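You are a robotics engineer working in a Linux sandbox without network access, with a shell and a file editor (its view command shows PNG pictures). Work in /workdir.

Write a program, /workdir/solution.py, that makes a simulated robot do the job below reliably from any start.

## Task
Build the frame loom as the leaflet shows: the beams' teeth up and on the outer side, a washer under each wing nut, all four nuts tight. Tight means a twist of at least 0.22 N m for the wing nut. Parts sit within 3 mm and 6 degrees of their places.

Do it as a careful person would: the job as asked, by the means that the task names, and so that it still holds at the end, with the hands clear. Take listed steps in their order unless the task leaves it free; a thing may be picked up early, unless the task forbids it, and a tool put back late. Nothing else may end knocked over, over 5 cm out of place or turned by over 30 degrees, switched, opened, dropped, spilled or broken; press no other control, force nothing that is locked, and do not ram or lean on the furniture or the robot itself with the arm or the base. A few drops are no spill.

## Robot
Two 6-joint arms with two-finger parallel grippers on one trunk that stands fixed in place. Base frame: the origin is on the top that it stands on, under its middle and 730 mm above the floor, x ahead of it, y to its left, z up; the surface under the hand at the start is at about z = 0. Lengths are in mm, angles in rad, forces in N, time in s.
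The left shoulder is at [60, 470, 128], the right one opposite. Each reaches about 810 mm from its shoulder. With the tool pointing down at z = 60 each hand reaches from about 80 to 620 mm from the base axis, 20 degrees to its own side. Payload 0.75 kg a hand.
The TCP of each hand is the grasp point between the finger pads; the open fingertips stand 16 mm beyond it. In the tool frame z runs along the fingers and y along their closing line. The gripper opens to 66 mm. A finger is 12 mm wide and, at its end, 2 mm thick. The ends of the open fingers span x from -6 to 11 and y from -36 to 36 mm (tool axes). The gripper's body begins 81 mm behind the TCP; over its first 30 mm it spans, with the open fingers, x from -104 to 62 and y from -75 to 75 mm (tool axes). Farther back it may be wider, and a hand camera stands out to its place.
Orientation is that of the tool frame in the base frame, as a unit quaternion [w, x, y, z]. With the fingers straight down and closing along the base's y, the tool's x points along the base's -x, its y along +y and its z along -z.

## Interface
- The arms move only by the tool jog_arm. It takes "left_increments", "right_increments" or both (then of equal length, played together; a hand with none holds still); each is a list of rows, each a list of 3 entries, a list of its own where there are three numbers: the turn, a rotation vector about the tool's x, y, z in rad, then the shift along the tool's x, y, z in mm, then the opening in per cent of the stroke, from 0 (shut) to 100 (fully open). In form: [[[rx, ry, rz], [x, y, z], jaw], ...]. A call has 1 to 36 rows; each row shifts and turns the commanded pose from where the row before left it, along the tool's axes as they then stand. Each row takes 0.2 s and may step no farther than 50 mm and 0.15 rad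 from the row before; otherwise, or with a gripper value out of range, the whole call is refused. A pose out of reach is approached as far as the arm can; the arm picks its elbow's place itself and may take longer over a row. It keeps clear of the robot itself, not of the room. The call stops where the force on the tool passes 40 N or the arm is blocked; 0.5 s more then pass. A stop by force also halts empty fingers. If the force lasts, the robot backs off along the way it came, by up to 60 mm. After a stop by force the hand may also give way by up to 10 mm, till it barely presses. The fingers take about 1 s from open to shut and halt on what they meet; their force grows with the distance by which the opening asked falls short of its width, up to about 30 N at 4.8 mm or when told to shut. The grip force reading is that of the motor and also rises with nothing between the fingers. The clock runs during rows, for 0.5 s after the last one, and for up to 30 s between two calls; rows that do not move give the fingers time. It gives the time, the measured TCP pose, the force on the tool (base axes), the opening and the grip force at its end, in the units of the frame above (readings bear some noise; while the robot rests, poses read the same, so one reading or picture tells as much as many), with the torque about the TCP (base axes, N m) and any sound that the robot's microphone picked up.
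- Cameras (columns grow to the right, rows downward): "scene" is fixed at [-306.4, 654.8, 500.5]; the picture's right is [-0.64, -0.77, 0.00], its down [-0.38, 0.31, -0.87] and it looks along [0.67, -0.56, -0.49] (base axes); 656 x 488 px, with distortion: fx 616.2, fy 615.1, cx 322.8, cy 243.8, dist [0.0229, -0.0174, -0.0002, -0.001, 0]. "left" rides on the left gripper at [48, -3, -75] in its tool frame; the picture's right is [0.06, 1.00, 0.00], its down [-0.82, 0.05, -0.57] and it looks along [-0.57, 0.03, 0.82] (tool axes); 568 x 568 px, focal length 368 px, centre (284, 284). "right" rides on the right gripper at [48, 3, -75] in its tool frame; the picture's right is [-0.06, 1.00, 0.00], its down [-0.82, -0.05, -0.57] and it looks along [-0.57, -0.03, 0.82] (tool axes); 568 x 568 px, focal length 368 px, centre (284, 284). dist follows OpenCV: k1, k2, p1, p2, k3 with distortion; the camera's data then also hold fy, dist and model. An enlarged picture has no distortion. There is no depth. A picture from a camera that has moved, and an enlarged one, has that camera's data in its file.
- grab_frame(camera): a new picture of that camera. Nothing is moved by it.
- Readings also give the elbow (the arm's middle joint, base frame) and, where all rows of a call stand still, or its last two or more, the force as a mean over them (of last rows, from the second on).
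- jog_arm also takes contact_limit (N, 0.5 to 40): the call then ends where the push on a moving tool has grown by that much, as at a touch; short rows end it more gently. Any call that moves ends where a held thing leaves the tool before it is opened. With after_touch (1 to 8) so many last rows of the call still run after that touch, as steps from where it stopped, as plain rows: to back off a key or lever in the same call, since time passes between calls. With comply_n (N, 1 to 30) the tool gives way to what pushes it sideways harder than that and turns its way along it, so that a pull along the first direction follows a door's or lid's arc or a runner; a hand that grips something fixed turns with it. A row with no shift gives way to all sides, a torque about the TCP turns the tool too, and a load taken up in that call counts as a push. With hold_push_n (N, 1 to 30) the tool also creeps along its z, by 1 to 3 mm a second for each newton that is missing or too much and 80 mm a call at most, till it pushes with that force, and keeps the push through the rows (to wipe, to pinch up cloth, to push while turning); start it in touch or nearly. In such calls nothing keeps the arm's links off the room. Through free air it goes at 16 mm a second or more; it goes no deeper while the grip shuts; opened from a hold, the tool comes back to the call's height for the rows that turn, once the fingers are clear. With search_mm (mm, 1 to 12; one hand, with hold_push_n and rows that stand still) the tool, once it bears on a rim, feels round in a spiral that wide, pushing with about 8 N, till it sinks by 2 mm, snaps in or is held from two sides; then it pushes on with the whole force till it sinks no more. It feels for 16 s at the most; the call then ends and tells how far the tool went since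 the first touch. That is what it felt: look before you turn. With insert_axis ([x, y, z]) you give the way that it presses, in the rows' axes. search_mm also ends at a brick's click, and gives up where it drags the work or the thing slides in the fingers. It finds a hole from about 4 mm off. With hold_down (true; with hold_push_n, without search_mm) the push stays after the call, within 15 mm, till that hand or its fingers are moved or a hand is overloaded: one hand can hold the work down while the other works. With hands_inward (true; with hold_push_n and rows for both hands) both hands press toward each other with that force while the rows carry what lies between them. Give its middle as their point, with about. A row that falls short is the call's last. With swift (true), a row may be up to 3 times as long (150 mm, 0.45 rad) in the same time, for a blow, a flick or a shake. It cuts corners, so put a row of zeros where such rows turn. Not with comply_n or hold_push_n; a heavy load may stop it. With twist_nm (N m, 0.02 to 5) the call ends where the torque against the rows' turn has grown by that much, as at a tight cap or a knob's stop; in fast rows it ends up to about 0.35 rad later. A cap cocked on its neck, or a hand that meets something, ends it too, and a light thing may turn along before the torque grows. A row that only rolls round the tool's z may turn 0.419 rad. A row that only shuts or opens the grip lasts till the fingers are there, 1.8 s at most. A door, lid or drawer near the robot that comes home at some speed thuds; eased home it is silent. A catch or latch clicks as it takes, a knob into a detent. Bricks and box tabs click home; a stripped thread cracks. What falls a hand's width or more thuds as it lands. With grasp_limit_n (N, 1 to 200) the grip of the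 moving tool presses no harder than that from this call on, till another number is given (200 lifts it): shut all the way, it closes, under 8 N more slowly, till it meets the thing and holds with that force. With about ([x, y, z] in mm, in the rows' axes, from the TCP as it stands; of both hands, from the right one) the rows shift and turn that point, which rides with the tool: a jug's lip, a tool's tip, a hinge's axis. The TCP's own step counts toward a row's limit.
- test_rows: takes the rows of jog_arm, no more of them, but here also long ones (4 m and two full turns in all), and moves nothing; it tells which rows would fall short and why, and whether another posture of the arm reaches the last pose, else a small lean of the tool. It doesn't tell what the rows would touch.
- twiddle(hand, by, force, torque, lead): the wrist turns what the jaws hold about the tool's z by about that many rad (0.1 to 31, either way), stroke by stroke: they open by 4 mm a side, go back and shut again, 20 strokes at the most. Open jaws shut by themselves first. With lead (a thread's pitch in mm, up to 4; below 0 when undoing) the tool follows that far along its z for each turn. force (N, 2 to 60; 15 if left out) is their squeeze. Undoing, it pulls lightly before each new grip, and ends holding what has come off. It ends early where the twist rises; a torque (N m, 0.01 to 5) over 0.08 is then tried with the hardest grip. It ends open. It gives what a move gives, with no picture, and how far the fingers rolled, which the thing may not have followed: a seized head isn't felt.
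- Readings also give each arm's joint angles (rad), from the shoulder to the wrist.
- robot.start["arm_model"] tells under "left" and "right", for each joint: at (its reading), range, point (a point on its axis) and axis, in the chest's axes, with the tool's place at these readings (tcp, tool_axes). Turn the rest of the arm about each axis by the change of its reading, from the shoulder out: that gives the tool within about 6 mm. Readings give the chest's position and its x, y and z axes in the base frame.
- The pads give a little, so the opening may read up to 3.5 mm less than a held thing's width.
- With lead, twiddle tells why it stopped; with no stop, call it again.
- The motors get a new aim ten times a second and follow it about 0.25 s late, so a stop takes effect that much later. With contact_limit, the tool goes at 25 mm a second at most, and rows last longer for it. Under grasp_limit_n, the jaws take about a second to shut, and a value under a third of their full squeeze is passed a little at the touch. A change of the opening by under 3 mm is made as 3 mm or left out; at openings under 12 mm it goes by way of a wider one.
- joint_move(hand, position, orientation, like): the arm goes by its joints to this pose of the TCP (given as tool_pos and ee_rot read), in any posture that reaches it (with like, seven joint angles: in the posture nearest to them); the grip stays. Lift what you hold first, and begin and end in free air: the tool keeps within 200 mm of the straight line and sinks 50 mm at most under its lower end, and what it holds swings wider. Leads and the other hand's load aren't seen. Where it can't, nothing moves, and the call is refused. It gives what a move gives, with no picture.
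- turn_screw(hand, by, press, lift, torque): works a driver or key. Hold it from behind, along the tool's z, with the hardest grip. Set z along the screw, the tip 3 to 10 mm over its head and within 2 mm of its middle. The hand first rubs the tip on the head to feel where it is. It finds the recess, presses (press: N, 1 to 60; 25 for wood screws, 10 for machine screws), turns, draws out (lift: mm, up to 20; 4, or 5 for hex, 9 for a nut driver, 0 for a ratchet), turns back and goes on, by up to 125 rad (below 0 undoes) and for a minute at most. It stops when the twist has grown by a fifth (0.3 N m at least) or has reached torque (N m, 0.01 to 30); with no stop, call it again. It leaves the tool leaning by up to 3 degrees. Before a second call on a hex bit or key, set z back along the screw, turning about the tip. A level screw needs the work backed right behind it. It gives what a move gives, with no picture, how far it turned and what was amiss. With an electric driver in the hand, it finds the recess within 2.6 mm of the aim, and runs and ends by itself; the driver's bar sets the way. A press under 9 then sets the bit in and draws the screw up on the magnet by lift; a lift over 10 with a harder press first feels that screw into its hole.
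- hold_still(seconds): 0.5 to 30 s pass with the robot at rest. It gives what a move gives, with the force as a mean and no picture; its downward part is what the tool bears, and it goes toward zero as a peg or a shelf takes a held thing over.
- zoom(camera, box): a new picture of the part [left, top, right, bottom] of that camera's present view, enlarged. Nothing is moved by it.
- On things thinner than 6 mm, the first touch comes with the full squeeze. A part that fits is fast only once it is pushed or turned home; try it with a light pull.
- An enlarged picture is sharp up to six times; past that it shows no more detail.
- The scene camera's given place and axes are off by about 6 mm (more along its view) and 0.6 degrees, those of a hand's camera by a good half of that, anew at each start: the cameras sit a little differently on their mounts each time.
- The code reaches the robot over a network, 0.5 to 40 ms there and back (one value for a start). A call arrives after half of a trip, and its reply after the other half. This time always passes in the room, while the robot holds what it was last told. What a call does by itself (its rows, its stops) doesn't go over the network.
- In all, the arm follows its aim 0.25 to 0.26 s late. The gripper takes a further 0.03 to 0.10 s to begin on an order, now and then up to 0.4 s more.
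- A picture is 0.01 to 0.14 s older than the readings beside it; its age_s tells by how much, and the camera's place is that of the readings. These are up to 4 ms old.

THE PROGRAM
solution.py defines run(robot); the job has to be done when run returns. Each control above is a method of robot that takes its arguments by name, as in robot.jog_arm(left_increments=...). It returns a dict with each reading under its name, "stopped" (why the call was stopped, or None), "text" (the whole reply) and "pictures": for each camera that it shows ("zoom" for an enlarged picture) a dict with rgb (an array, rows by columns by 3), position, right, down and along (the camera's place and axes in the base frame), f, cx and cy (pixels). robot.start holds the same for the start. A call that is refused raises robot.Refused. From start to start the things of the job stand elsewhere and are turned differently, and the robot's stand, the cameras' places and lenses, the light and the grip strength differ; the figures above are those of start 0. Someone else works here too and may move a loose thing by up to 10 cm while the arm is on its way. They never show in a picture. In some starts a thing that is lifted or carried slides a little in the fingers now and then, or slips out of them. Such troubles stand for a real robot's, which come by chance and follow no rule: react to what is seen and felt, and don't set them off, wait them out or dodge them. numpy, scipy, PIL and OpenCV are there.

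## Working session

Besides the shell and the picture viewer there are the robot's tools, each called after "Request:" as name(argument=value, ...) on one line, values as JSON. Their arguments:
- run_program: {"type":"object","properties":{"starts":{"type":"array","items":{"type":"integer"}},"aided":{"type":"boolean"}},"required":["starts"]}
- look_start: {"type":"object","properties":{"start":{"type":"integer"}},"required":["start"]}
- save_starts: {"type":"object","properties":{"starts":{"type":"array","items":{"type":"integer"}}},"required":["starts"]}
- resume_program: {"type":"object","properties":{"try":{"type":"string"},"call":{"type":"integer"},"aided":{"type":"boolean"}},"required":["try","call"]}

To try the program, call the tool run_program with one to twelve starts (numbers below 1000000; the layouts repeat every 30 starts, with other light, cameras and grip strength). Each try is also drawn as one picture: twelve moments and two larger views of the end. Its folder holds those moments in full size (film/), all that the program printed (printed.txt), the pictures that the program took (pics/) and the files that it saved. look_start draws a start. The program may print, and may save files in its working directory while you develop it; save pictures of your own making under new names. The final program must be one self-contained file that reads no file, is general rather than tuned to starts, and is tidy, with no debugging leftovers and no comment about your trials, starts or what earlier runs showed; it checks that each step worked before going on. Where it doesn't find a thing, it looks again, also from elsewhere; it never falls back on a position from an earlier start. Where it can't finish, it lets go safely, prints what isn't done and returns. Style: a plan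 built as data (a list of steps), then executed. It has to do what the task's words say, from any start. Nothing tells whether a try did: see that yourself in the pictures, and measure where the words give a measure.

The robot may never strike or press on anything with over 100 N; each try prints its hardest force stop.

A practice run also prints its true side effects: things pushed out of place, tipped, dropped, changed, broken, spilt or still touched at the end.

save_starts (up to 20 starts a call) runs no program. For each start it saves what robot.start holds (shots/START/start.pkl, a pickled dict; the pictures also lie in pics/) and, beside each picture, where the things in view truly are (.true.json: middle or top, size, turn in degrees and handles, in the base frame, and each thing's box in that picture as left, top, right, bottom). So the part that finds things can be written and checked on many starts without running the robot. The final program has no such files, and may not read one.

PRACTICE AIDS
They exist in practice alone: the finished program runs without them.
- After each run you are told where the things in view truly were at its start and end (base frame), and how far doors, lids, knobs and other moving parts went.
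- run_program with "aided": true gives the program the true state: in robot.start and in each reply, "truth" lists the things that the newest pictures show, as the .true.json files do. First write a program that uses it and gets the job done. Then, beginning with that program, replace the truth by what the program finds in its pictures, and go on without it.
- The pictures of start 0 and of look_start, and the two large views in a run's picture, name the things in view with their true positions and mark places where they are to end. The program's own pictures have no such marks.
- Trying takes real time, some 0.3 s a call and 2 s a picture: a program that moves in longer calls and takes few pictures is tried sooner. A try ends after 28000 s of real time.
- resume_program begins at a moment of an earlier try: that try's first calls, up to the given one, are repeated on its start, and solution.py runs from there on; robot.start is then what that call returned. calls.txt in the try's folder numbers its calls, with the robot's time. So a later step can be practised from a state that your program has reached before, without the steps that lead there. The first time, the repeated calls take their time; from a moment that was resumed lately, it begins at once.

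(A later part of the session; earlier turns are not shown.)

```bash
cd /workdir && wc -l src/*.py && cat src/10_geometry.py src/20_shapes.py src/25_parts.py
```

```text
    91 src/10_geometry.py
   124 src/20_shapes.py
   182 src/25_parts.py
   259 src/30_vision.py
   295 src/40_arm.py
   273 src/50_bench.py
   480 src/60_hands.py
   384 src/70_loom.py
    51 src/80_plan.py
  2139 total
"""Builds the frame loom: beams, washers, wing nuts, lease stick, heddle blocks, heddle bar."""
from collections import Counter
from functools import lru_cache
from itertools import islice, product

import cv2
import numpy as np

cv2.setNumThreads(1)
rad, deg, norm = np.radians, np.degrees, np.linalg.norm
EX, EY, EZ = np.eye(3)


# ---------------------------------------------------------------- rigid motions

def rot(vector):
    return cv2.Rodrigues(np.asarray(vector, float))[0]


def rot_log(R):
    sine = np.array([R[2, 1] - R[1, 2], R[0, 2] - R[2, 0], R[1, 0] - R[0, 1]]) / 2
    angle = np.arctan2(norm(sine), (np.trace(R) - 1) / 2)
    if angle > 3:
        return cv2.Rodrigues(np.ascontiguousarray(R))[0].ravel()
    return sine * (angle / norm(sine) if angle > 1e-9 else 1)


def rot_x(a):
    c, s = np.cos(a), np.sin(a)
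    return np.array([[1, 0, 0], [0, c, -s], [0, s, c]])


def rot_y(a):
    c, s = np.cos(a), np.sin(a)
    return np.array([[c, 0, s], [0, 1, 0], [-s, 0, c]])


def rot_z(a):
    c, s = np.cos(a), np.sin(a)
    return np.array([[c, -s, 0], [s, c, 0], [0, 0, 1]])


def pose(R=None, p=(0, 0, 0)):
    T = np.eye(4)
    if R is not None:
        T[:3, :3] = R
    T[:3, 3] = p
    return T


def shift(x=0.0, y=0.0, z=0.0):
    return pose(None, (x, y, z))


def flat(x, y, yaw, z=0.0):
    return pose(rot_z(yaw), (x, y, z))


def inv(T):
    return pose(T[:3, :3].T, -T[:3, :3].T @ T[:3, 3])


def apply(T, points):
    return np.asarray(points, float) @ T[:3, :3].T + T[:3, 3]


def nudge(T, step):
    """T shifted by step[:3] and turned about its own origin by step[3:], along the outer axes."""
    return pose(rot(step[3:]) @ T[:3, :3], T[:3, 3] + step[:3])


def gap(A, B):
    """The step for which nudge(A, step) is B."""
    return np.concatenate([B[:3, 3] - A[:3, 3], rot_log(B[:3, :3] @ A[:3, :3].T)])


def unit(v):
    v = np.asarray(v, float)
    return v / np.maximum(norm(v, axis=-1, keepdims=True), 1e-12)


def wrap(a):
    return (a + np.pi) % (2 * np.pi) - np.pi


def yaw_of(T):
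    return np.arctan2(T[1, 0], T[0, 0])


def dot(a, b):
    return (a * b).sum(-1)


# ---------------------------------------------------------------- shapes

WOOD, STEEL, BRASS, BEAM, TOOTH, RED, BLUE, CAP, HOLE, DARK, SLATE, PAPER, SHINY, BORE = range(14)
EDGE, SIDE, RIM = range(3)


def rectangle(x0, x1, y0, y1, z):
    return np.array([[x0, y0, z], [x1, y0, z], [x1, y1, z], [x0, y1, z]], float)


class Shape:
    """A part made of convex solids, with its edges sampled into points."""

    def __init__(self, step):
        self.step, self.rows, self.solids, self.corners, self.stuffs = step, [], [], [], []

    def add(self, X, along, n1, n2, radius, stuff, kind, length):
        extra = np.tile([radius, stuff, kind, length, len(self.solids)], (len(X), 1))
        self.rows.append(np.hstack([*np.broadcast_arrays(X, along, n1, n2), extra]))

    def line(self, a, b, n1, n2, radius, stuff, kind):
        n = max(1, int(round(norm(b - a) / self.step)))
        X = a + np.outer((np.arange(n) + 0.5) / n, b - a)
        self.add(X, unit(b - a), n1, n2, radius, stuff, kind, norm(b - a) / n)

    def loft(self, low, high, stuff, bevel=0.0, edges=True):
        """The solid between two polygons with equally many corners."""
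        corners, n = np.vstack([low, high]), len(low)
        faces = [[i, (i + 1) % n, n + (i + 1) % n, n + i] for i in range(n)] + [range(n), range(n, 2 * n)]
        middles = np.array([corners[f].mean(0) for f in faces])
        normals = unit([np.cross(corners[f], np.roll(corners[f], -1, 0)).sum(0) for f in faces])
        normals *= np.sign(dot(normals, middles - corners.mean(0)))[:, None]
        for i in range(n * edges):
            j = (i + 1) % n
            for a, b, f, g in ((i, j, i, n), (n + i, n + j, i, n + 1), (j, n + j, i, j)):
                inward = -bevel * (normals[f] + normals[g]) / (1 + normals[f] @ normals[g])
                trim = bevel * unit(corners[b] - corners[a]) / 2
                self.line(corners[a] + inward + trim, corners[b] + inward - trim,
                          normals[f], normals[g], bevel, stuff, EDGE)
        self.solids.append(np.c_[normals, dot(normals, middles)])
        self.corners.append(corners)
        self.stuffs.append(stuff)

    def box(self, x, y, length, width, z0, z1, stuff, bevel=0.0):
        span = x - length / 2, x + length / 2, y - width / 2, y + width / 2
        self.loft(rectangle(*span, z0), rectangle(*span, z1), stuff, bevel)

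    def plate(self, outline, thickness, stuff, bevel=0.0):
        """An outline in x and z, given a thickness in y."""
        low, high = (np.insert(np.array(outline, float), 1, s * thickness / 2, axis=1) for s in (-1, 1))
        self.loft(low, high, stuff, bevel)

    def ring(self, x, y, r, z, up, stuff, kind, bevel=0.0):
        n = max(24, int(2 * np.pi * r / self.step))
        a = np.arange(n) * 2 * np.pi / n
        out = np.c_[np.cos(a), np.sin(a), 0 * a]
        self.add(out * r + [x, y, z], np.cross(EZ, out), -out if kind == RIM else out,
                 up * EZ, bevel, stuff, kind, 2 * np.pi * r / n)

    def post(self, x, y, r, z0, z1, stuff, bevel=0.0, loose=False):
        for side in (1, -1):
            self.line(np.array([x, y, z0 + bevel]), np.array([x, y, z1 - bevel]), side * EX, EX, r, stuff, SIDE)
        self.ring(x, y, r - bevel, z1 - bevel, 1, stuff, EDGE, bevel)
        if loose:
            self.ring(x, y, r - bevel, z0 + bevel, -1, stuff, EDGE, bevel)
        a = np.arange(12) * np.pi / 6
        low = np.c_[x + r * np.cos(a), y + r * np.sin(a), 0 * a + z0]
        self.loft(low, low + (z1 - z0) * EZ, stuff, edges=False)

    def hole(self, x, y, r, z0, z1, stuff=HOLE):
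        self.ring(x, y, r, z0, -1, stuff, RIM)
        self.ring(x, y, r, z1, 1, stuff, RIM)

    def done(self):
        rows = np.vstack(self.rows)
        self.X, self.t, self.n1, self.n2 = (rows[:, i:i + 3] for i in (0, 3, 6, 9))
        self.radius, self.length = rows[:, 12], rows[:, 15]
        self.stuff, self.kind, self.owner = (rows[:, i].astype(int) for i in (13, 14, 16))
        self.owner[self.kind == RIM] = -1
        self.lot = (np.arange(len(rows)) * 0.6180339887) % 1
        self.planes = np.zeros((len(self.solids), max(map(len, self.solids)), 4)) + [0, 0, 0, 1e3]
        for i, planes in enumerate(self.solids):
            self.planes[i, :len(planes)] = planes
        self.middles = np.array([c.mean(0) for c in self.corners])
        self.spans = np.array([norm(c - c.mean(0), axis=1).max() for c in self.corners])
        self.tips = np.vstack(self.corners)
        self.middle = (self.tips.min(0) + self.tips.max(0)) / 2
        self.size = norm(self.tips - self.middle, axis=1).max()
        self.skin = np.vstack([self.tips, self.X[(self.kind != RIM) & (self.lot < self.length / 4)]])
        return self

    def outline(self, eye, chosen=slice(None)):
        """Points on the contour as seen from eye, their outward directions, and which of them show."""
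        X, t, n1, n2, kind = (a[chosen] for a in (self.X, self.t, self.n1, self.n2, self.kind))
        view = unit(eye - X)
        f1, f2 = dot(n1, view), dot(n2, view)
        out = unit(np.cross(t, view))
        outward = np.where((kind == RIM)[:, None], n1, n1 + n2)
        out *= np.where(kind == SIDE, dot(n1, n2), np.sign(dot(out, outward)))[:, None]
        shows = np.where(kind == EDGE, f1 * f2 < 0, (kind == SIDE) | (f2 > 0.25))
        return X + out * self.radius[chosen, None], out, shows

    def hides(self, eye, points, solids=True, margin=0.0):
        """Which of the points lie behind or within the solids chosen for each, seen from eye."""
        ray, off = points - eye, self.middles - eye
        i, k = np.nonzero(solids & (dot(off, off) - (unit(ray) @ off.T) ** 2 < (self.spans + 2 * margin) ** 2))
        planes = self.planes[k]
        room = planes[..., 3] + margin - planes[..., :3] @ eye
        speed = dot(planes[..., :3], ray[i, None])
        meet = room / np.where(speed == 0, 1e-12, speed)
        enter = np.where(speed < 0, meet, 0).max(1, initial=0)
        leave = np.where(speed >= 0, meet, 1).min(1, initial=1)
        hidden = np.zeros(len(points), bool)
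        hidden[i[leave - enter > 1e-4]] = True
        return hidden

    def distance(self, points, most):
        """About how near the nearest of the points comes to this shape, up to most."""
        points = points[((points > self.tips.min(0) - most) & (points < self.tips.max(0) + most)).all(1)]
        i, k = np.nonzero(norm(points[:, None] - self.middles, axis=2) < self.spans + most)
        planes = self.planes[k]
        return (dot(planes[..., :3], points[i, None]) - planes[..., 3]).max(1).min(initial=most)


# ---------------------------------------------------------------- the loom's parts and the hand

RAIL, BEAM_TOP, BOLT_TOP, PEG_TOP = 20.0, 36.0, 45.0, 34.0
BOLTS = [(x, y) for x in (-130, 130) for y in (-85, 85)]
TIP = np.array([3.15, 0, 16.0])
PAD = shift(3.15, 0, 13.0)
FINGER = [(16, -1.95, 8.25, 0, 1.7), (-10, -9.1, 13.7, 2.05, 12.7), (-36, -20, 22, 4, 25), (-76, -26, 26, 7, 28)]


def frame_shape():
    s = Shape(1.0)
    for y in (-85, 85):
        s.box(0, y, 300, 28, 2, RAIL, WOOD, 1.2)
        for x in (-130, 130):
            s.post(x, y, 2.85, RAIL, BOLT_TOP, STEEL, 0.9)
        for x in (-60, 2, 48):
            s.post(x, y, 2.85, RAIL, PEG_TOP, BRASS, 0.9)
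    for x in (-95, 95):
        s.box(x, 0, 28, 150, 2, 14, WOOD, 1.2)
    return s.done()


def slat_shape(width, length, height, stuff, teeth=()):
    s = Shape(1.0)
    s.box(0, 0, width, length, 0, height, stuff, 0.5)
    for y in (-85, 85):
        s.hole(0, y, 3.4, 0, height)
    for y in teeth:
        s.box(11, y, 8, 5.8, height, 23, TOOTH, 0.9)
    return s.done()


def bar_shape():
    s = Shape(1.0)
    s.box(0, 0, 16, 196, 4, 20, WOOD, 0.6)
    for y in (-104.5, 104.5):
        s.box(0, y, 24, 13, 0, 24, CAP, 1.0)
    return s.done()


def block_shape():
    s = Shape(0.5)
    s.box(0, 0, 64, 20, 0, 8.9, BLUE, 0.5)
    s.box(0, 0, 32, 20, 7, 24, BLUE, 0.5)
    for side in (-1, 1):
        s.plate([(side * x, z) for x, z in ((8.6, 22), (16, 22), (16, 40), (10.45, 40), (8.6, 37))], 20, BLUE, 0.5)
        s.hole(side * 23, 0, 3.45, 0, 8.9)
    return s.done()


def nut_shape():
    s = Shape(0.25)
    s.post(0, 0, 7, 0, 9, BRASS, 0.7, loose=True)
    s.hole(0, 0, 3.35, 0, 9, BORE)
    wing = (6.4, 2.6), (12, 4.3), (17.5, 11.3), (16.45, 16.5), (14.6, 18), (10.2, 17.85), (5.6, 8.9)
    for side in (-1, 1):
        s.plate([(side * x, z) for x, z in wing], 3.0, BRASS, 0.3)
    return s.done()


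def washer_shape():
    s = Shape(0.25)
    s.post(0, 0, 8.97, 0, 1.6, SHINY, 0.1, loose=True)
    s.hole(0, 0, 3.33, 0, 1.6)
    return s.done()


@lru_cache(100)
def hand_shape(opening, body=True, step=2.0):
    s = Shape(step)
    for side in (-1, 1):
        cuts = [rectangle(x0, x1, side * (opening / 2 + y0), side * (opening / 2 + y1), z)
                for z, x0, x1, y0, y1 in FINGER]
        for low, high in zip(cuts, cuts[1:]):
            s.loft(low, high, DARK)
    if body:
        s.box(0, 0, 64, 150, -200, -76, DARK)
        s.box(53, 0, 22, 16, -94, -66, DARK)
        s.box(-67, 0, 74, 52, -140, -83, DARK)
    s.done()
    s.lot[s.X[:, 2] < -4] = np.inf
    return s


def board_shape():
    s = Shape(1.0)
    s.box(0, 0, 130, 170, 0, 8, SLATE, 0.8)
    s.loft(rectangle(-34.5, -29.5, -80, 80, 8), rectangle(-34.5, -29.5, -80, 80, 16), SLATE, edges=False)
    return s.done()


def leaflet_shape():
    s = Shape(2.0)
    s.plate([(0, 3.5), (2, 2.5), (153, 263), (151, 264)], 420, PAPER)
    return s.done()


def stand_shape():
    """The robot's trunk and the feet of its arms."""
    s = Shape(2.0)
    s.post(0, 0, 55, 0, 110, DARK)
    s.loft(rectangle(-35, 20, -25, 25, 100), rectangle(-215, -160, -25, 25, 600), DARK)
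    for y in (-470, 470):
        s.post(60, y, 112, 0, 25, DARK)
        s.post(60, y, 97, 0, 170, DARK)
    return s.done()


MOUNTING, TURNING, MOVING = range(3)


class Grip:
    """What a grip is good for; its point, closing direction and width; where on the pads the point is to lie."""

    def __init__(self, use, point, axis, width, pad=PAD):
        self.use, self.point, self.axis, self.width, self.pad = use, np.array(point, float), axis, width, pad


def slat_grips(height, width):
    return [Grip(MOVING if y else MOUNTING, (0, y, height), EX, width) for y in (0, -38, 38, -72, 72)]


def side_grips(x, height, span):
    return [Grip(MOVING, (x, y, height / 2), EZ, height) for y in (0, -38, 38, -72, 72) if abs(y) < span]


class Kind:
    """A sort of thing: how many there are, the stuffs it is known by, and its grips.

    It rests upright or as given by (tilt, roll); after a fall also tumbled round its length by the given angles.
    """

    def __init__(self, name, count, shape, stuffs, period, grips=(), rests=(), tumbles=()):
        def resting(R):
            return grounded(shape, pose(R) @ shift(*-shape.middle))

        self.name, self.count, self.shape, self.stuffs, self.period = name, count, shape, stuffs, rad(period)
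        self.grips = grips
        self.rests = [resting(rot_x(rad(tilt)) @ rot_z(rad(roll))) for tilt, roll in [(0, 0), *rests]]
        self.tumbles = [resting(rot_y(rad(angle))) for angle in tumbles]

    def spread(self, T):
        """How a thing may lie that rests on a level face."""
        return spread_of(10, 1, 5 if self is NUT else 1, 0.01 if self is WASHER else 10)

    def propped(self, T):
        """How a thing may lie that has fallen on to something."""
        return spread_of(10, 12, 10, 0.01 if self is WASHER else 10)


def lowest(shape, T):
    return apply(T, shape.tips)[:, 2].min()


def grounded(shape, T):
    return shift(z=-lowest(shape, T)) @ T


FRAME = Kind('frame', 1, frame_shape(), [WOOD, BRASS], 360, [Grip(MOVING, (-15, y, 11), EY, 28) for y in (-85, 85)])
WARP_BEAM = Kind('warp beam', 2, slat_shape(30, 210, 16, BEAM, range(-54, 55, 9)), [BEAM], 360,
                 slat_grips(6.5, 30) + side_grips(-7, 16, 100) + side_grips(10, 23, 54), tumbles=(90, -90, -162.4))
STICK = Kind('lease stick', 1, slat_shape(20, 200, 9, RED), [RED], 180,
             slat_grips(4.3, 20) + side_grips(0, 9, 100), tumbles=(90,))
BAR = Kind('heddle bar', 1, bar_shape(), [WOOD, CAP], 180, slat_grips(10, 16))
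BLOCK = Kind('heddle block', 2, block_shape(), [BLUE], 360,
             [Grip(MOUNTING, (0, 0, 15), EY, 20), Grip(TURNING, (0, 0, 27), EX, 32), Grip(MOVING, (0, 0, 20), EZ, 40)],
             [(90, 0)])
NUT = Kind('wing nut', 4, nut_shape(), [BRASS], 360,
           [Grip(MOUNTING, (0, 0, 4.7), EY, 14, shift(0.6, 0, 13)), Grip(TURNING, (0, 0, 12), EX, 35),
            Grip(MOVING, (0, 0, 5.5), EZ, 11)]
           + [Grip(TURNING, (13 * side, 0, 13), unit([0.84 * side, 0, -0.54]), 10) for side in (-1, 1)],
           [(90, 0), (90, 18.6), (90, -18.6), (121, 0)])
WASHER = Kind('washer', 4, washer_shape(), [SHINY], 1,
              [Grip(MOUNTING, (0, 0, 0.8), rot_z(rad(yaw))[:, 0], 18) for yaw in range(0, 180, 30)])
BOARD = Kind('parts board', 1, board_shape(), [SLATE], 180)
LEAFLET = Kind('leaflet', 1, leaflet_shape(), [PAPER], 360)
STAND = Kind('stand', 1, stand_shape(), [DARK], 360)
KINDS = [FRAME, BOARD, WARP_BEAM, STICK, BAR, BLOCK, NUT, WASHER]
# ridges that a washer overhangs on both sides: their distance from the middle, half length and height
RIDGES = {BOARD: (32, 80, 16), BLOCK: (13.2, 10, 40)}
```

```bash
cd /workdir && cat src/30_vision.py
```

```text
# ---------------------------------------------------------------- pictures

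# hue (degrees), saturation and log brightness, all against the table's grey
ANY = (-9, 9)
COLOURS = {WOOD: ((-68, -46), (0.26, 0.72), ANY), BRASS: ((-100, -58), (0.62, 9), ANY),
           BEAM: ((-45, -22), (0.30, 0.9), ANY), RED: ((-20, 0), (0.40, 9), ANY),
           BLUE: ((118, 168), (0.13, 9), ANY), CAP: ((-50, -22), (0.22, 0.6), (-9, -0.2)),
           STEEL: (None, (-9, 0.22), (-0.45, 9)), TOOTH: (None, (-9, 0.27), (-0.35, 9)),
           DARK: (None, (-9, 0.3), (-9, -0.5)), SLATE: (None, (-9, 0.12), (-9, -0.3)),
           PAPER: (None, (-9, 0.22), (0.1, 9)), SHINY: (None, (-9, 0.22), ANY),
           HOLE: (None, ANY, ANY), BORE: (None, ANY, ANY)}
# the same, widened for edges, which have to be found in glare and shade too
EDGE_COLOURS = {**COLOURS, WOOD: ((-68, -46), (0.17, 0.72), ANY), BEAM: ((-48, -18), (0.14, 0.9), ANY),
                RED: ((-22, 2), (0.2, 9), ANY), TOOTH: (None, (-9, 0.27), (-0.85, 9))}
HUED = np.array([COLOURS[stuff][0] is not None for stuff in range(len(COLOURS))])


def within(x, span, soft):
    return np.clip(np.minimum(x - span[0], span[1] - x) / soft + 0.5, 0, 1)


def like(colours, ranges):
    hue, saturation, light = colours
    hues, saturations, lights = ranges
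    score = within(saturation, saturations, 0.1) * within(light, lights, 0.2)
    return score if hues is None else score * within(hue, hues, 6)


class View:
    """A picture, the pose T of its camera, and the pixels that the fingers block."""

    def __init__(self, picture, grey):
        self.rgb, self.T = picture['rgb'], None
        self.f, self.c = float(picture['f']), np.array([picture['cx'], picture['cy']]) - 0.5
        self.size = np.array(self.rgb.shape[1::-1])
        self.cache, self.blocked = {}, np.zeros(self.rgb.shape[:2], bool)
        self.grey = self.table_grey(grey)

    def table_grey(self, usual):
        L = np.log(cv2.resize(self.rgb, None, fx=0.125, fy=0.125, interpolation=cv2.INTER_AREA) + 6.0).reshape(-1, 3)
        if usual is None:
            return np.median(L[(np.ptp(L, axis=1) < 0.25) & (L.mean(1) > np.log(70))], 0)
        light = (L - usual).mean(1)
        plain = light[(np.ptp(L - usual, axis=1) < 0.045) & (abs(light - 0.05) < 0.33)]
        return usual + np.median(np.r_[plain, np.zeros(len(L) // 25)])

    def smooth(self, sigma):
        if sigma not in self.cache:
            self.cache[sigma] = cv2.GaussianBlur(self.rgb.astype(np.float32), (0, 0), sigma)
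        return self.cache[sigma]

    def pixels(self, points):
        local = (points - self.T[:3, 3]) @ self.T[:3, :3]
        return local[..., :2] / np.maximum(local[..., 2:], 1.0) * self.f + self.c, local[..., 2]

    def ground(self, pixels, z):
        """Where the rays of these pixels meet the level z."""
        xy = (np.asarray(pixels, float) - self.c) / self.f
        rays = np.concatenate([xy, np.ones_like(xy[..., :1])], -1) @ self.T[:3, :3].T
        return self.T[:3, 3] + rays * (z - self.T[2, 3]) / np.minimum(rays[..., 2:], -0.02)

    def colours(self, rgb):
        L = np.log(rgb + 6) - self.grey.astype(np.float32)
        u, v = L[..., 0] - L[..., 1], L[..., 2] - L[..., 1]
        return deg(np.arctan2(v, u)), np.hypot(u, v), L.mean(-1)

    def likeness(self, stuff):
        if 'colours' not in self.cache:
            self.cache['colours'] = self.colours(self.smooth(1.2))
        if ('like', stuff) not in self.cache:
            score = like(self.cache['colours'], COLOURS[stuff])
            if stuff == SHINY:
                width = int(12 * self.f / self.T[2, 3]) | 1
                rise = cv2.morphologyEx(self.cache['colours'][2], cv2.MORPH_TOPHAT, np.ones((width, width)))
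                score *= within(rise, (0.2, 9), 0.15) * within(self.cache['colours'][2], (-0.6, 9), 0.2)
            self.cache['like', stuff] = score.astype(np.float32)
        return self.cache['like', stuff]

    def scale(self, point):
        """Pixels to the millimetre at this point."""
        return self.f / max(20.0, self.pixels(point)[1])

    def cover(self, shape, T, mm):
        """The pixels that the shape covers, with a rim."""
        width = int(2 * mm * self.scale(apply(T, shape.middle))) | 1
        return cv2.dilate((self.paint(shape, T) >= 0).astype(np.uint8), np.ones((width, width))) > 0

    def paint(self, shape, T, project=None, size=None):
        """A picture of the shape's stuffs, with -1 beside it."""
        canvas = np.full((self.size if size is None else size)[::-1], -1, np.int16)
        for i in np.argsort(-norm(apply(T, shape.middles) - self.T[:3, 3], axis=1)):
            at, depth = (project or self.pixels)(apply(T, shape.corners[i]))
            if depth.min() > 1:
                hull = cv2.convexHull((np.clip(at, -3e4, 3e4) * 8).round().astype(np.int32))
                cv2.fillConvexPoly(canvas, hull, int(shape.stuffs[i]), shift=3)
        return canvas


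def find_edges(view, shape, T, reach, blockers, spacing=4.0):
    """Looks along the normals of the shape's contour for the edges in the picture."""
    eye = apply(inv(T), view.T[:3, 3])
    X, out, shows = shape.outline(eye)
    W = apply(T, X)
    at, depth = view.pixels(W)
    along = view.pixels(W + 0.1 * shape.t @ T[:3, :3].T)[0] - at
    dense = np.where(shape.kind == EDGE, 1.0, 2.0)
    k = np.nonzero(shows & (depth > 15) & (at > 3).all(1) & (at < view.size - 4).all(1)
                   & (shape.lot < norm(along, axis=1) * 10 * shape.length * dense / spacing))[0]
    k = k[~view.blocked[at[k, 1].round().astype(int), at[k, 0].round().astype(int)]]
    beside, others = X[k] + 0.3 * out[k], shape.owner[k, None] != np.arange(len(shape.stuffs))
    alike = others & (shape.stuff[k, None] == shape.stuffs)
    k = k[~shape.hides(eye, beside, others, -0.1) & ~shape.hides(eye, 2 * beside - eye, alike, -0.1)]
    for other, place in blockers:
        origin, points = apply(inv(place), view.T[:3, 3]), apply(inv(place), W[k] + 0.5 * EZ)
        hidden, alike = other.hides(origin, points), shape.stuff[k, None] == other.stuffs
        k = k[~(hidden | other.hides(origin, 2 * points - origin, alike) if alike.any() else hidden)]
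    if len(k) == 0:
        return None
    W, at, stuff, along = W[k], at[k], shape.stuff[k], unit(along[k])
    normal = along[:, ::-1] * [1, -1]
    normal *= np.sign(dot(normal, view.pixels(W + 0.1 * out[k] @ T[:3, :3].T)[0] - at))[:, None]
    pitch = 1.0 if reach < 16 else 2.0
    n = int(np.ceil(reach / pitch)) + 3
    steps = np.arange(-n, n + 1) * pitch
    line = at[:, None] + steps[None, :, None] * normal[:, None]
    profile = sum(cv2.remap(view.smooth(0.7 * pitch), (line + s * along[:, None]).astype(np.float32), None,
                            cv2.INTER_LINEAR, borderMode=cv2.BORDER_REPLICATE) for s in (-1.3, 0, 1.3)) / 3
    colours = view.colours(profile)
    change = (profile[:, 2:] - profile[:, :-2]) / np.exp(view.grey).astype(np.float32)
    light = change.mean(-1)
    slope = np.sqrt(dot(change, change) - 2.6 * light ** 2)
    inside = np.zeros(profile.shape[:2])
    for s in np.unique(stuff):
        inside[stuff == s] = like([c[stuff == s] for c in colours], EDGE_COLOURS[s])
    strength = slope[:, 2:-2]
    peak = (strength >= slope[:, 1:-3]) & (strength > slope[:, 3:-1])
    score = peak * strength ** 2 / (strength ** 2 + 0.07 ** 2) * np.maximum(inside[:, 1:-5], inside[:, :-6])
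    score *= 1 - 0.9 * HUED[stuff, None] * np.minimum(inside[:, 5:-1], inside[:, 6:])
    score *= (stuff != HOLE)[:, None] | (light[:, 2:-2] < 0)
    best = (score * (0.3 + strength) * np.exp(-(steps[3:-3] / reach) ** 2)).argmax(1)
    rows = np.arange(len(k))
    a, b, c = (slope[rows, best + j] for j in (1, 2, 3))
    offset = steps[best + 3] + pitch * np.clip(0.5 * (a - c) / np.minimum(a - 2 * b + c, -1e-9), -0.5, 0.5)
    weight = np.where(score[rows, best] > 0.2, score[rows, best], 0)
    return dict(k=k, X=X[k], normal=normal, found=at + offset[:, None] * normal, weight=weight, view=view,
                leeway=np.maximum(1.5, 0.3 * view.f / depth[k]))


def misses(edges, T):
    """Pixel misses along the normals, and their slopes against a nudge of T."""
    view, normal = edges['view'], edges['normal']
    W = apply(T, edges['X'])
    at, depth = view.pixels(W)
    slope = np.c_[normal, -dot(normal, at - view.c) / view.f] * (view.f / depth)[:, None] @ view.T[:3, :3].T
    return dot(edges['found'] - at, normal), np.hstack([slope, np.cross(W - T[:3, 3], slope)])


class Fit:
    """The pose near guess (covariance: spread) at which the shape's contour lies on the pictures' edges.

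    share is the part of the contour that does; firm is the same for the worst direction, as of a slat's ends.
    """

    def __init__(self, shape, guess, spread, views, mm, blockers=()):
        self.T, self.covariance, self.share, self.firm, self.count = guess, spread, 0.0, 0.0, 0
        prior = np.linalg.inv(spread)
        scale = max(view.scale(apply(guess, shape.middle)) for view in views)
        first, last = np.clip(mm * scale, 5, 80), max(3.0, 0.5 * scale)
        for reach in np.r_[np.geomspace(first, last, 2 + int(2 * np.log(max(1, first / last)))), last]:
            self.edges = [e for e in (find_edges(view, shape, self.T, reach, blockers) for view in views) if e]
            if not self.edges:
                return
            weight, leeway = (np.concatenate([e[key] for e in self.edges]) for key in ('weight', 'leeway'))
            for soft in reach * np.array([0.6, 0.4, 0.25, 0.18]):
                miss, J = map(np.concatenate, zip(*[misses(e, self.T) for e in self.edges]))
                w = weight / (1 + (miss / np.maximum(soft, leeway / 2)) ** 2) ** 2 / max(1.0, 0.3 * reach) ** 2
                H = J.T * w @ J + prior
                self.T = nudge(self.T, np.linalg.solve(H, J.T * w @ miss + prior @ gap(self.T, guess)))
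        good = (weight > 0) & (abs(miss) < leeway)
        telling = (unit(J[:, :3]) @ self.T[:3, :3]) ** 2
        self.covariance, self.share, self.count = np.linalg.inv(H), good.mean(), good.sum()
        self.firm = ((good @ telling + 3) / (telling.sum(0) + 3)).min()

    @property
    def merit(self):
        return self.count * self.share * self.firm


def best_fit(shape, guesses, spread, view, mm, blockers=()):
    return max((Fit(shape, T, spread, [view], mm, blockers) for T in guesses), key=lambda f: f.merit)


def spread_of(across, up, tilt, turn):
    """A pose's covariance from millimetres and degrees."""
    return np.diag(np.r_[across, across, up, rad([tilt, tilt, turn])] ** 2)


def spread_about(T, centre, mm, degrees):
    """The covariance of T if it swings about centre."""
    A = np.eye(6)
    A[:3, 3:] = np.cross(np.eye(3), T[:3, 3] - centre).T
    return A @ spread_of(mm, mm, degrees, degrees) @ A.T


def patches(view, kind, free, level):
    """The middles of the patches of the kind's colour, largest first, with their share of its size."""
    mask = ((view.likeness(kind.stuffs[0]) > 0.5) & free).astype(np.uint8)
    mask = cv2.morphologyEx(mask, cv2.MORPH_CLOSE, np.ones((5, 5)))
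    _, _, stats, middles = cv2.connectedComponentsWithStats(mask)
    sides = np.sort(np.ptp(kind.shape.tips, axis=0))
    found = []
    for area, middle in zip(stats[1:, 4], middles[1:]):
        point = view.ground(middle, level + kind.shape.middle[2])
        share = area / view.scale(point) ** 2 / (sides[1] * sides[2])
        if 0.1 < share < 2.5 and area > 25 and norm(point - view.T[:3, 3]) < 650:
            found.append((share, point))
    return sorted(found, key=lambda patch: -patch[0])


def match(view, kind, rests, centre, free, level):
    """The likeliest poses near centre, by laying the kind's outline on its colours."""
    half, play, grain = 56, 36, kind.shape.size / 40
    steps = np.arange(-half - play, half + play) * grain
    plane = np.stack(np.meshgrid(centre[0] + steps, centre[1] + steps, centre[2]), -1)[:, :, 0]
    at = view.pixels(plane)[0].astype(np.float32)
    layers = {stuff: cv2.remap((view.likeness(stuff) - 0.4) * free, at, None, cv2.INTER_LINEAR)
              for stuff in kind.stuffs}

    def project(points):
        pixels, depth = view.pixels(points)
        return (view.ground(pixels, centre[2]) - centre)[:, :2] / grain + half, depth

    peaks = []
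    for rest in rests:
        ring = []
        for yaw in np.arange(0, kind.period, rad(5 if kind.shape.size > 50 else 15)):
            T = flat(centre[0], centre[1], yaw, level) @ rest
            stencil = view.paint(kind.shape, T, project, (2 * half, 2 * half))
            score = sum(cv2.matchTemplate(layer, (stencil == stuff).astype(np.float32), cv2.TM_CCORR)
                        for stuff, layer in layers.items())
            _, best, _, (i, j) = cv2.minMaxLoc(score)
            ring.append((best, shift((i - play) * grain, (j - play) * grain) @ T))
        peaks += [peak for i, peak in enumerate(ring)
                  if peak[0] >= max(ring[i - 1][0], ring[(i + 1) % len(ring)][0])]
    peaks.sort(key=lambda peak: -peak[0])
    return [T for score, T in peaks[:2 + 2 * len(rests)] if score > 0.85 * peaks[0][0] > 0]


def filling(view, kind, T, free):
    """How much of the thing shows in the picture, and how much of that has the right colour."""
    painted = view.paint(kind.shape, T)
    whole = view.paint(kind.shape, T, lambda points: (view.pixels(points)[0] / 4 + 200, view.pixels(points)[1]),
                       (540, 540))
    shows = (painted == kind.stuffs[0]) & free
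    if not shows.any():
        return 0.0, 0.0
    return shows.sum() / max(shows.sum(), 16 * (whole == kind.stuffs[0]).sum()), view.likeness(kind.stuffs[0])[shows].mean()
```

```bash
cd /workdir && cat src/40_arm.py
```

```text
# ---------------------------------------------------------------- arms

LIMITS = np.array([[-2.5, -1.6, 0.5, -1.9, 0.12, -3.0], [2.5, 1.2, 3.0, 1.9, 2.15, 3.0]])
LINKS = [(0, 0, 0), (0, 0, 0), (59.55, 0, 300), (0, 0, 200), (0, 0, 100), (0, 0, 199.8)]
UPPER, FORE, HAND = np.hypot(59.55, 300), 300.0, 199.8
STROKE = 66.0
# how far off the base, the joint zeros, the camera mount and the sag of three joints may be
DOUBTS = np.r_[6, 6, 3, 0.012, 0.012, 0.02, rad([2, 2, 2, 4, 3, 4]), 4, 4, 4, [0.006] * 3, [0.01] * 3]


class Stopped(Exception):
    """A move ended before its last row."""


def chain(q):
    """The joints' poses, from the shoulder; the last one is the tool's."""
    R, p, joints = np.eye(3), np.zeros(3), []
    for angle, link, turn in zip(q, LINKS, (rot_z, rot_y, rot_y, rot_z, rot_y, rot_z)):
        p = p + R @ link
        R = R @ turn(angle)
        joints.append(pose(R, p))
    return joints


def forward(q):
    return chain(q)[-1]


def sagging(q):
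    """How the joints give under the arm's weight, for each of the three sag figures."""
    fore = np.sin(q[1] + q[2])
    return np.eye(6)[:, [1, 2, 4]] * [(np.sin(q[1] + 0.2) + fore) / 2, fore, np.sin(q[1] + q[2] + q[4])]


def backward(T):
    """The joint angles for a pose of the tool; beyond reach the elbow is straight."""
    x, y, z = T[:3, 3] - HAND * T[:3, 2]
    cosine = np.clip((x * x + y * y + z * z - UPPER ** 2 - FORE ** 2) / (2 * UPPER * FORE), -1, 1)
    bend, kink = np.arccos(cosine), np.arctan2(LINKS[2][0], LINKS[2][2])
    waist = np.arctan2(y, x)
    lean = np.arctan2(np.hypot(x, y), z) - np.arctan2(FORE * np.sin(bend), UPPER + FORE * cosine) - kink
    M = (rot_z(waist) @ rot_y(lean + bend + kink)).T @ T[:3, :3]
    return np.array([waist, lean, bend + kink, np.arctan2(M[1, 2], M[0, 2]),
                     np.arccos(np.clip(M[2, 2], -1, 1)), np.arctan2(M[2, 1], -M[2, 0])])


def from_quaternion(wxyz):
    w, v = wxyz[0], np.array(wxyz[1:])
    return rot(unit(v) * 2 * np.arctan2(norm(v), w))


def camera_pose(picture):
    u, _, v = np.linalg.svd(np.array([picture['right'], picture['down'], picture['along']]).T)
    return pose(u @ v, picture['position'])


def turning(axes, centres, point):
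    return np.c_[np.cross(axes, point - centres), axes].T


def between(A, B, pace, turn=0.12):
    """Poses along the straight way from A to B."""
    step = gap(A, B)
    n = int(max(1, np.ceil(norm(step[:3]) / pace), np.ceil(norm(step[3:]) / turn)))
    return [nudge(A, step * i / n) for i in range(1, n + 1)]


def joint_steps(a, b, pace):
    """Joint angles from a to b, so that the tool moves by about pace at a time."""
    n = int(max(norm(forward(a)[:3, 3] - forward(b)[:3, 3]) / pace, abs(b - a).max() * 280 / pace)) + 1
    return [a + (b - a) * i / n for i in range(1, n + 1)]


class Arm:
    """Moves one arm. Poses are true ones, as far as the calibration in self.errors tells."""

    def __init__(self, robot, side):
        self.robot, self.side = robot, side
        start = robot.start
        self.shoulder = shift(*np.add(start['arm_model'][side]['point'][1], start['chest position']))
        hand = 1 if side == 'left' else -1
        self.given_mount = pose(rot_z(rad(90 - 3.43 * hand)) @ rot_x(rad(-35.07)), (48, -2.88 * hand, -74.7))
        self.errors, self.calibrated, self.skews, self.grey = np.zeros(len(DOUBTS)), False, [], None
        self.lens = {key: start['pictures'][side][key] for key in ('f', 'cx')}
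        self.note(start)
        self.aim, self.bias, self.way = self.q.copy(), np.zeros(6), np.zeros(6)
        self.jaw, self.held, self.width = STROKE, None, 0.0

    def note(self, reply):
        self.read = pose(from_quaternion(reply[self.side + '_ee_rot']), reply[self.side + '_tool_pos'])
        self.q = self.joints_of(self.read)
        self.opening, self.force = reply[self.side + '_opening'], norm(reply[self.side + '_force'])
        self.twist = -self.read[:3, 2] @ reply[self.side + '_torque']

    def joints_of(self, read):
        return backward(inv(self.shoulder) @ read)

    @property
    def base(self):
        return nudge(self.shoulder, self.errors[:6])

    @property
    def mount(self):
        return nudge(self.given_mount, self.errors[12:18])

    @property
    def T(self):
        return self.tool_at(self.q)

    def offsets(self, q):
        return self.errors[6:12] + sagging(q) @ self.errors[18:]

    def tool_at(self, q):
        return self.base @ forward(q + self.offsets(q))

    def slopes(self, q, point):
        """How each joint shifts and turns what is at this point."""
        joints = self.base @ np.array(chain(q + self.offsets(q)))
        return turning(joints[range(6), :3, [2, 1, 1, 2, 1, 2]], joints[:, :3, 3], point)

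    def solve(self, T, slack=0.0):
        """The joint readings at which the tool truly stands at T, or None; they may be cut short by slack."""
        true = backward(inv(self.base) @ T)
        q = true - self.offsets(true - self.offsets(true))
        q[5] = self.q[5] + wrap(q[5] - self.q[5]) if abs(q[5]) > 3 else q[5]
        return np.clip(q, *LIMITS) if (abs(np.clip(q, *LIMITS) - q) <= slack).all() else None

    @staticmethod
    def friction(q):
        """How far each joint trails its aim while it moves."""
        load = (np.sin(q[1] + 0.2) + np.sin(q[1] + q[2])) / 2
        return rad([0.2, 0.15 + 0.5 * load, 0.33, 0.08, 0.05, 0.25])

    def send(self, aims, jaws, **options):
        """Plays one row for each of the aims, which are joint angles."""
        last, rows = forward(self.aim), []
        for aim, jaw in zip(aims, jaws):
            T = forward(aim)
            for part in between(last, T, 49, 0.148):
                step = inv(last) @ part
                rows.append([rot_log(step[:3, :3]).tolist(), step[:3, 3].tolist(), 100 * jaw / STROKE])
                last = part
        self.aim, self.jaw = aims[-1], jaws[-1]
        self.play(rows, **options)

    def play(self, rows, **options):
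        for i in range(0, len(rows), 36):
            reply = self.robot.jog_arm(**{self.side + '_increments': rows[i:i + 36]}, **options)
            self.note(reply)
            short = [text for key, text in reply.items() if 'out of reach' in key]
            if reply['stopped'] or short:
                self.aim, self.way = self.q.copy(), np.zeros(6)
                raise Stopped(reply['stopped'] or 'the hand fell short in ' + short[0])

    def follow(self, path, jaw=None, learn=True):
        """Runs through joint angles, leading each joint by its friction."""
        before = self.q
        heading, aims = np.zeros(6), []
        for q, last in zip(path, [before] + path[:-1]):
            heading = np.clip(heading + (q - last) / rad(0.06), -1, 1)
            aims.append(q + self.bias + heading * self.friction(q))
        self.way = heading
        self.send(aims, [self.jaw if jaw is None else jaw] * len(aims))
        if learn:
            moved = np.clip((self.q - before) / rad(0.1), -1, 1) if len(path) == 1 else heading
            band = self.friction(self.q)
            lag = self.aim - self.q
            bias = np.where(abs(moved) == 1, lag - moved * band, np.clip(self.bias, lag - 0.7 * band, lag + 0.7 * band))
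            if abs(bias).max() > 0.045 and self.force < 10:
                # no free arm lags so much: its commanded pose is not the one on record
                note('REBASE', deg(bias), self.force)
                self.aim, bias = self.aim - bias, np.zeros(6)
            self.bias = bias.clip(-0.045, 0.045)

    def line(self, T, pace=30.0, jaw=None, learn=True):
        path = [self.solve(P, 0.05) for P in between(self.T, T, pace)]
        if any(q is None for q in path):
            raise Stopped('the way leads out of reach')
        self.follow(path, jaw, learn)

    def creep(self, T, point, pace=4.0):
        """A short, exact step of the tool's point: the wrist makes up for big joints that would have to turn back."""
        weights = np.array([1, 1, 0.5, 25, 25, 80])
        miss = gap(self.T @ shift(*point), T @ shift(*point))
        slopes = self.slopes(self.q, apply(self.T, point))
        free, sinking = np.ones(6, bool), np.linalg.solve(slopes, np.eye(6)[2] * miss[2])
        for _ in range(4):
            step = np.linalg.lstsq(slopes * free * weights[:, None], miss * weights, rcond=None)[0] * free
            free[:3] &= ((step * self.way >= 0) | (step * sinking > rad(0.15) ** 2))[:3]
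        way = np.where(abs(step) > rad(0.02), np.sign(step), self.way)
        wound = self.aim + (way - self.way) * self.friction(self.q)
        self.way, n = way, int(norm(miss[:3]) / pace) + 1
        self.send([wound + step * min(i, n) / n for i in range(1, n + 3)], [self.jaw] * (n + 2))
        note('  creep', miss * [1, 1, 1, 57.3, 57.3, 57.3], '->', gap(self.T @ shift(*point), T @ shift(*point)) * [1, 1, 1, 57.3, 57.3, 57.3], 'lag', deg(self.aim - self.q), way.astype(int))

    def swing(self, q, pace=40.0, jaw=None):
        """Goes to the joint angles q with all joints turning evenly."""
        self.follow(joint_steps(self.q, q, pace), jaw)

    def settle(self):
        """Takes the lead off the joints, which would else sink slowly on."""
        self.way = np.zeros(6)
        self.send([np.r_[(self.q + self.bias)[:5], self.aim[5]]], [self.jaw])

    def trim(self, T):
        """Eases the hand toward T, but for its roll, where it works in one place for long."""
        q = self.solve(T)
        if q is not None and norm(apply(T, 16 * EZ) - apply(self.T, 16 * EZ)) > 1:
            self.send([self.aim + 0.6 * (q - self.q) * (np.arange(6) < 5)], [self.jaw])

    def roll(self, angle, pace=0.4, **options):
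        """Turns the last joint alone."""
        n = int(abs(angle) / pace) + 1
        self.aim = self.aim + angle * np.eye(6)[5]
        self.play([[[0, 0, angle / n], [0, 0, 0], 100 * self.jaw / STROKE]] * n, **options)

    def rest(self):
        self.send([self.aim], [self.jaw])

    def grip(self, jaw, **options):
        self.send([self.aim], [jaw], **options)

    def look(self, points=None, rim=0.0):
        """A picture from the hand's camera, enlarged round the points if there are any."""
        if points is None:
            picture = self.robot.grab_frame(camera=self.side)['pictures'][self.side]
        else:
            local = apply(inv(self.T @ self.mount), points)
            at = local[:, :2] / np.maximum(local[:, 2:], 1) * self.lens['f'] + self.lens['cx']
            at = np.clip(at, 0, 2 * self.lens['cx'])
            half = np.ptp(at, axis=0).max() / 2 + 8 + rim * self.lens['f'] / max(60, local[:, 2].mean())
            half = np.clip(half, 50, self.lens['cx'])
            middle = np.clip((at.min(0) + at.max(0)) / 2, half, 2 * self.lens['cx'] - half)
            box = np.r_[middle - half, middle + half].round().astype(int).tolist()
            picture = self.robot.zoom(camera=self.side, box=box)['pictures']['zoom']
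        read = camera_pose(picture) @ inv(self.given_mount)
        self.skews.append(read[:3, 3] - self.read[:3, 3])
        view = View(picture, self.grey)
        view.q, view.opening = self.joints_of(shift(*-np.median(self.skews, 0)) @ read), self.opening
        self.grey = view.grey if self.grey is None else self.grey
        return self.place(view)

    def place(self, view):
        """Gives the view its camera's pose by the present calibration, and masks the fingers."""
        view.tool = self.tool_at(view.q)
        view.T = view.tool @ self.mount
        fingers = view.paint(hand_shape(round(view.opening), False), view.tool) >= 0
        width = int((1.2 if self.calibrated else 7) * view.f / 100) * 2 + 1
        view.blocked = cv2.dilate(fingers.astype(np.uint8), np.ones((width, width))) > 0
        return view


class Sight:
    """A thing's pose as a hand's camera saw it; the thing None stands for that hand's fingertips."""

    def __init__(self, arm, view, thing, T, covariance):
        self.arm, self.q, self.thing, self.seen = arm, view.q, thing, inv(view.T) @ T
        self.weight = np.linalg.inv(np.linalg.cholesky(covariance))

    def miss(self):
        """The weighted miss, and its slopes against the arm's errors."""
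        arm = self.arm
        tool = arm.tool_at(self.q) if self.thing else np.eye(4)
        camera = tool @ arm.mount
        seen, target = (camera @ self.seen, self.thing.T) if self.thing else (camera @ self.seen @ PAD, PAD)
        at = seen[:3, 3]
        swing = arm.slopes(self.q, at) * bool(self.thing)
        slopes = np.c_[np.c_[np.eye(6, 3), turning(np.eye(3), arm.base[:3, 3], at)] * bool(self.thing), swing,
                       np.eye(6, 3) @ tool[:3, :3], turning(tool[:3, :3].T, camera[:3, 3], at), swing @ sagging(self.q)]
        return self.weight @ gap(target, seen), self.weight @ slopes * DOUBTS


def calibrate(sights):
    """Fits the arms' errors, and the places of the things, to all the sights."""
    arms = list(dict.fromkeys(sight.arm for sight in sights))
    things = list(dict.fromkeys(sight.thing for sight in sights if sight.thing))
    n, slide = len(DOUBTS), np.eye(6)[:, [0, 1, 5]] * [50, 50, 0.2]
    for turn in range(6):
        miss, J = np.zeros((len(sights), 6)), np.zeros((len(sights), 6, n * len(arms) + 3 * len(things)))
        for i, sight in enumerate(sights):
            miss[i], J[i, :, n * arms.index(sight.arm):][:, :n] = sight.miss()
            if sight.thing:
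                J[i, :, n * len(arms) + 3 * things.index(sight.thing):][:, :3] = -sight.weight @ slide
        J, sizes = J.reshape(miss.size, -1), norm(miss, axis=1)
        trust = 1 / (1 + (turn > 1) * (sizes / max(6, 2.5 * np.median(sizes))) ** 4)
        x = np.concatenate([arm.errors / DOUBTS for arm in arms] + [np.zeros(3 * len(things))])
        weighted = J.T * np.repeat(trust, 6)
        step = -np.linalg.solve(weighted @ J + np.eye(len(x)), weighted @ miss.ravel() + x)
        for arm, change in zip(arms, step[:n * len(arms)].reshape(-1, n)):
            arm.errors = arm.errors + change * DOUBTS
        for thing, change in zip(things, step[n * len(arms):].reshape(-1, 3)):
            thing.local = nudge(thing.local, slide @ change)
    return sizes
```

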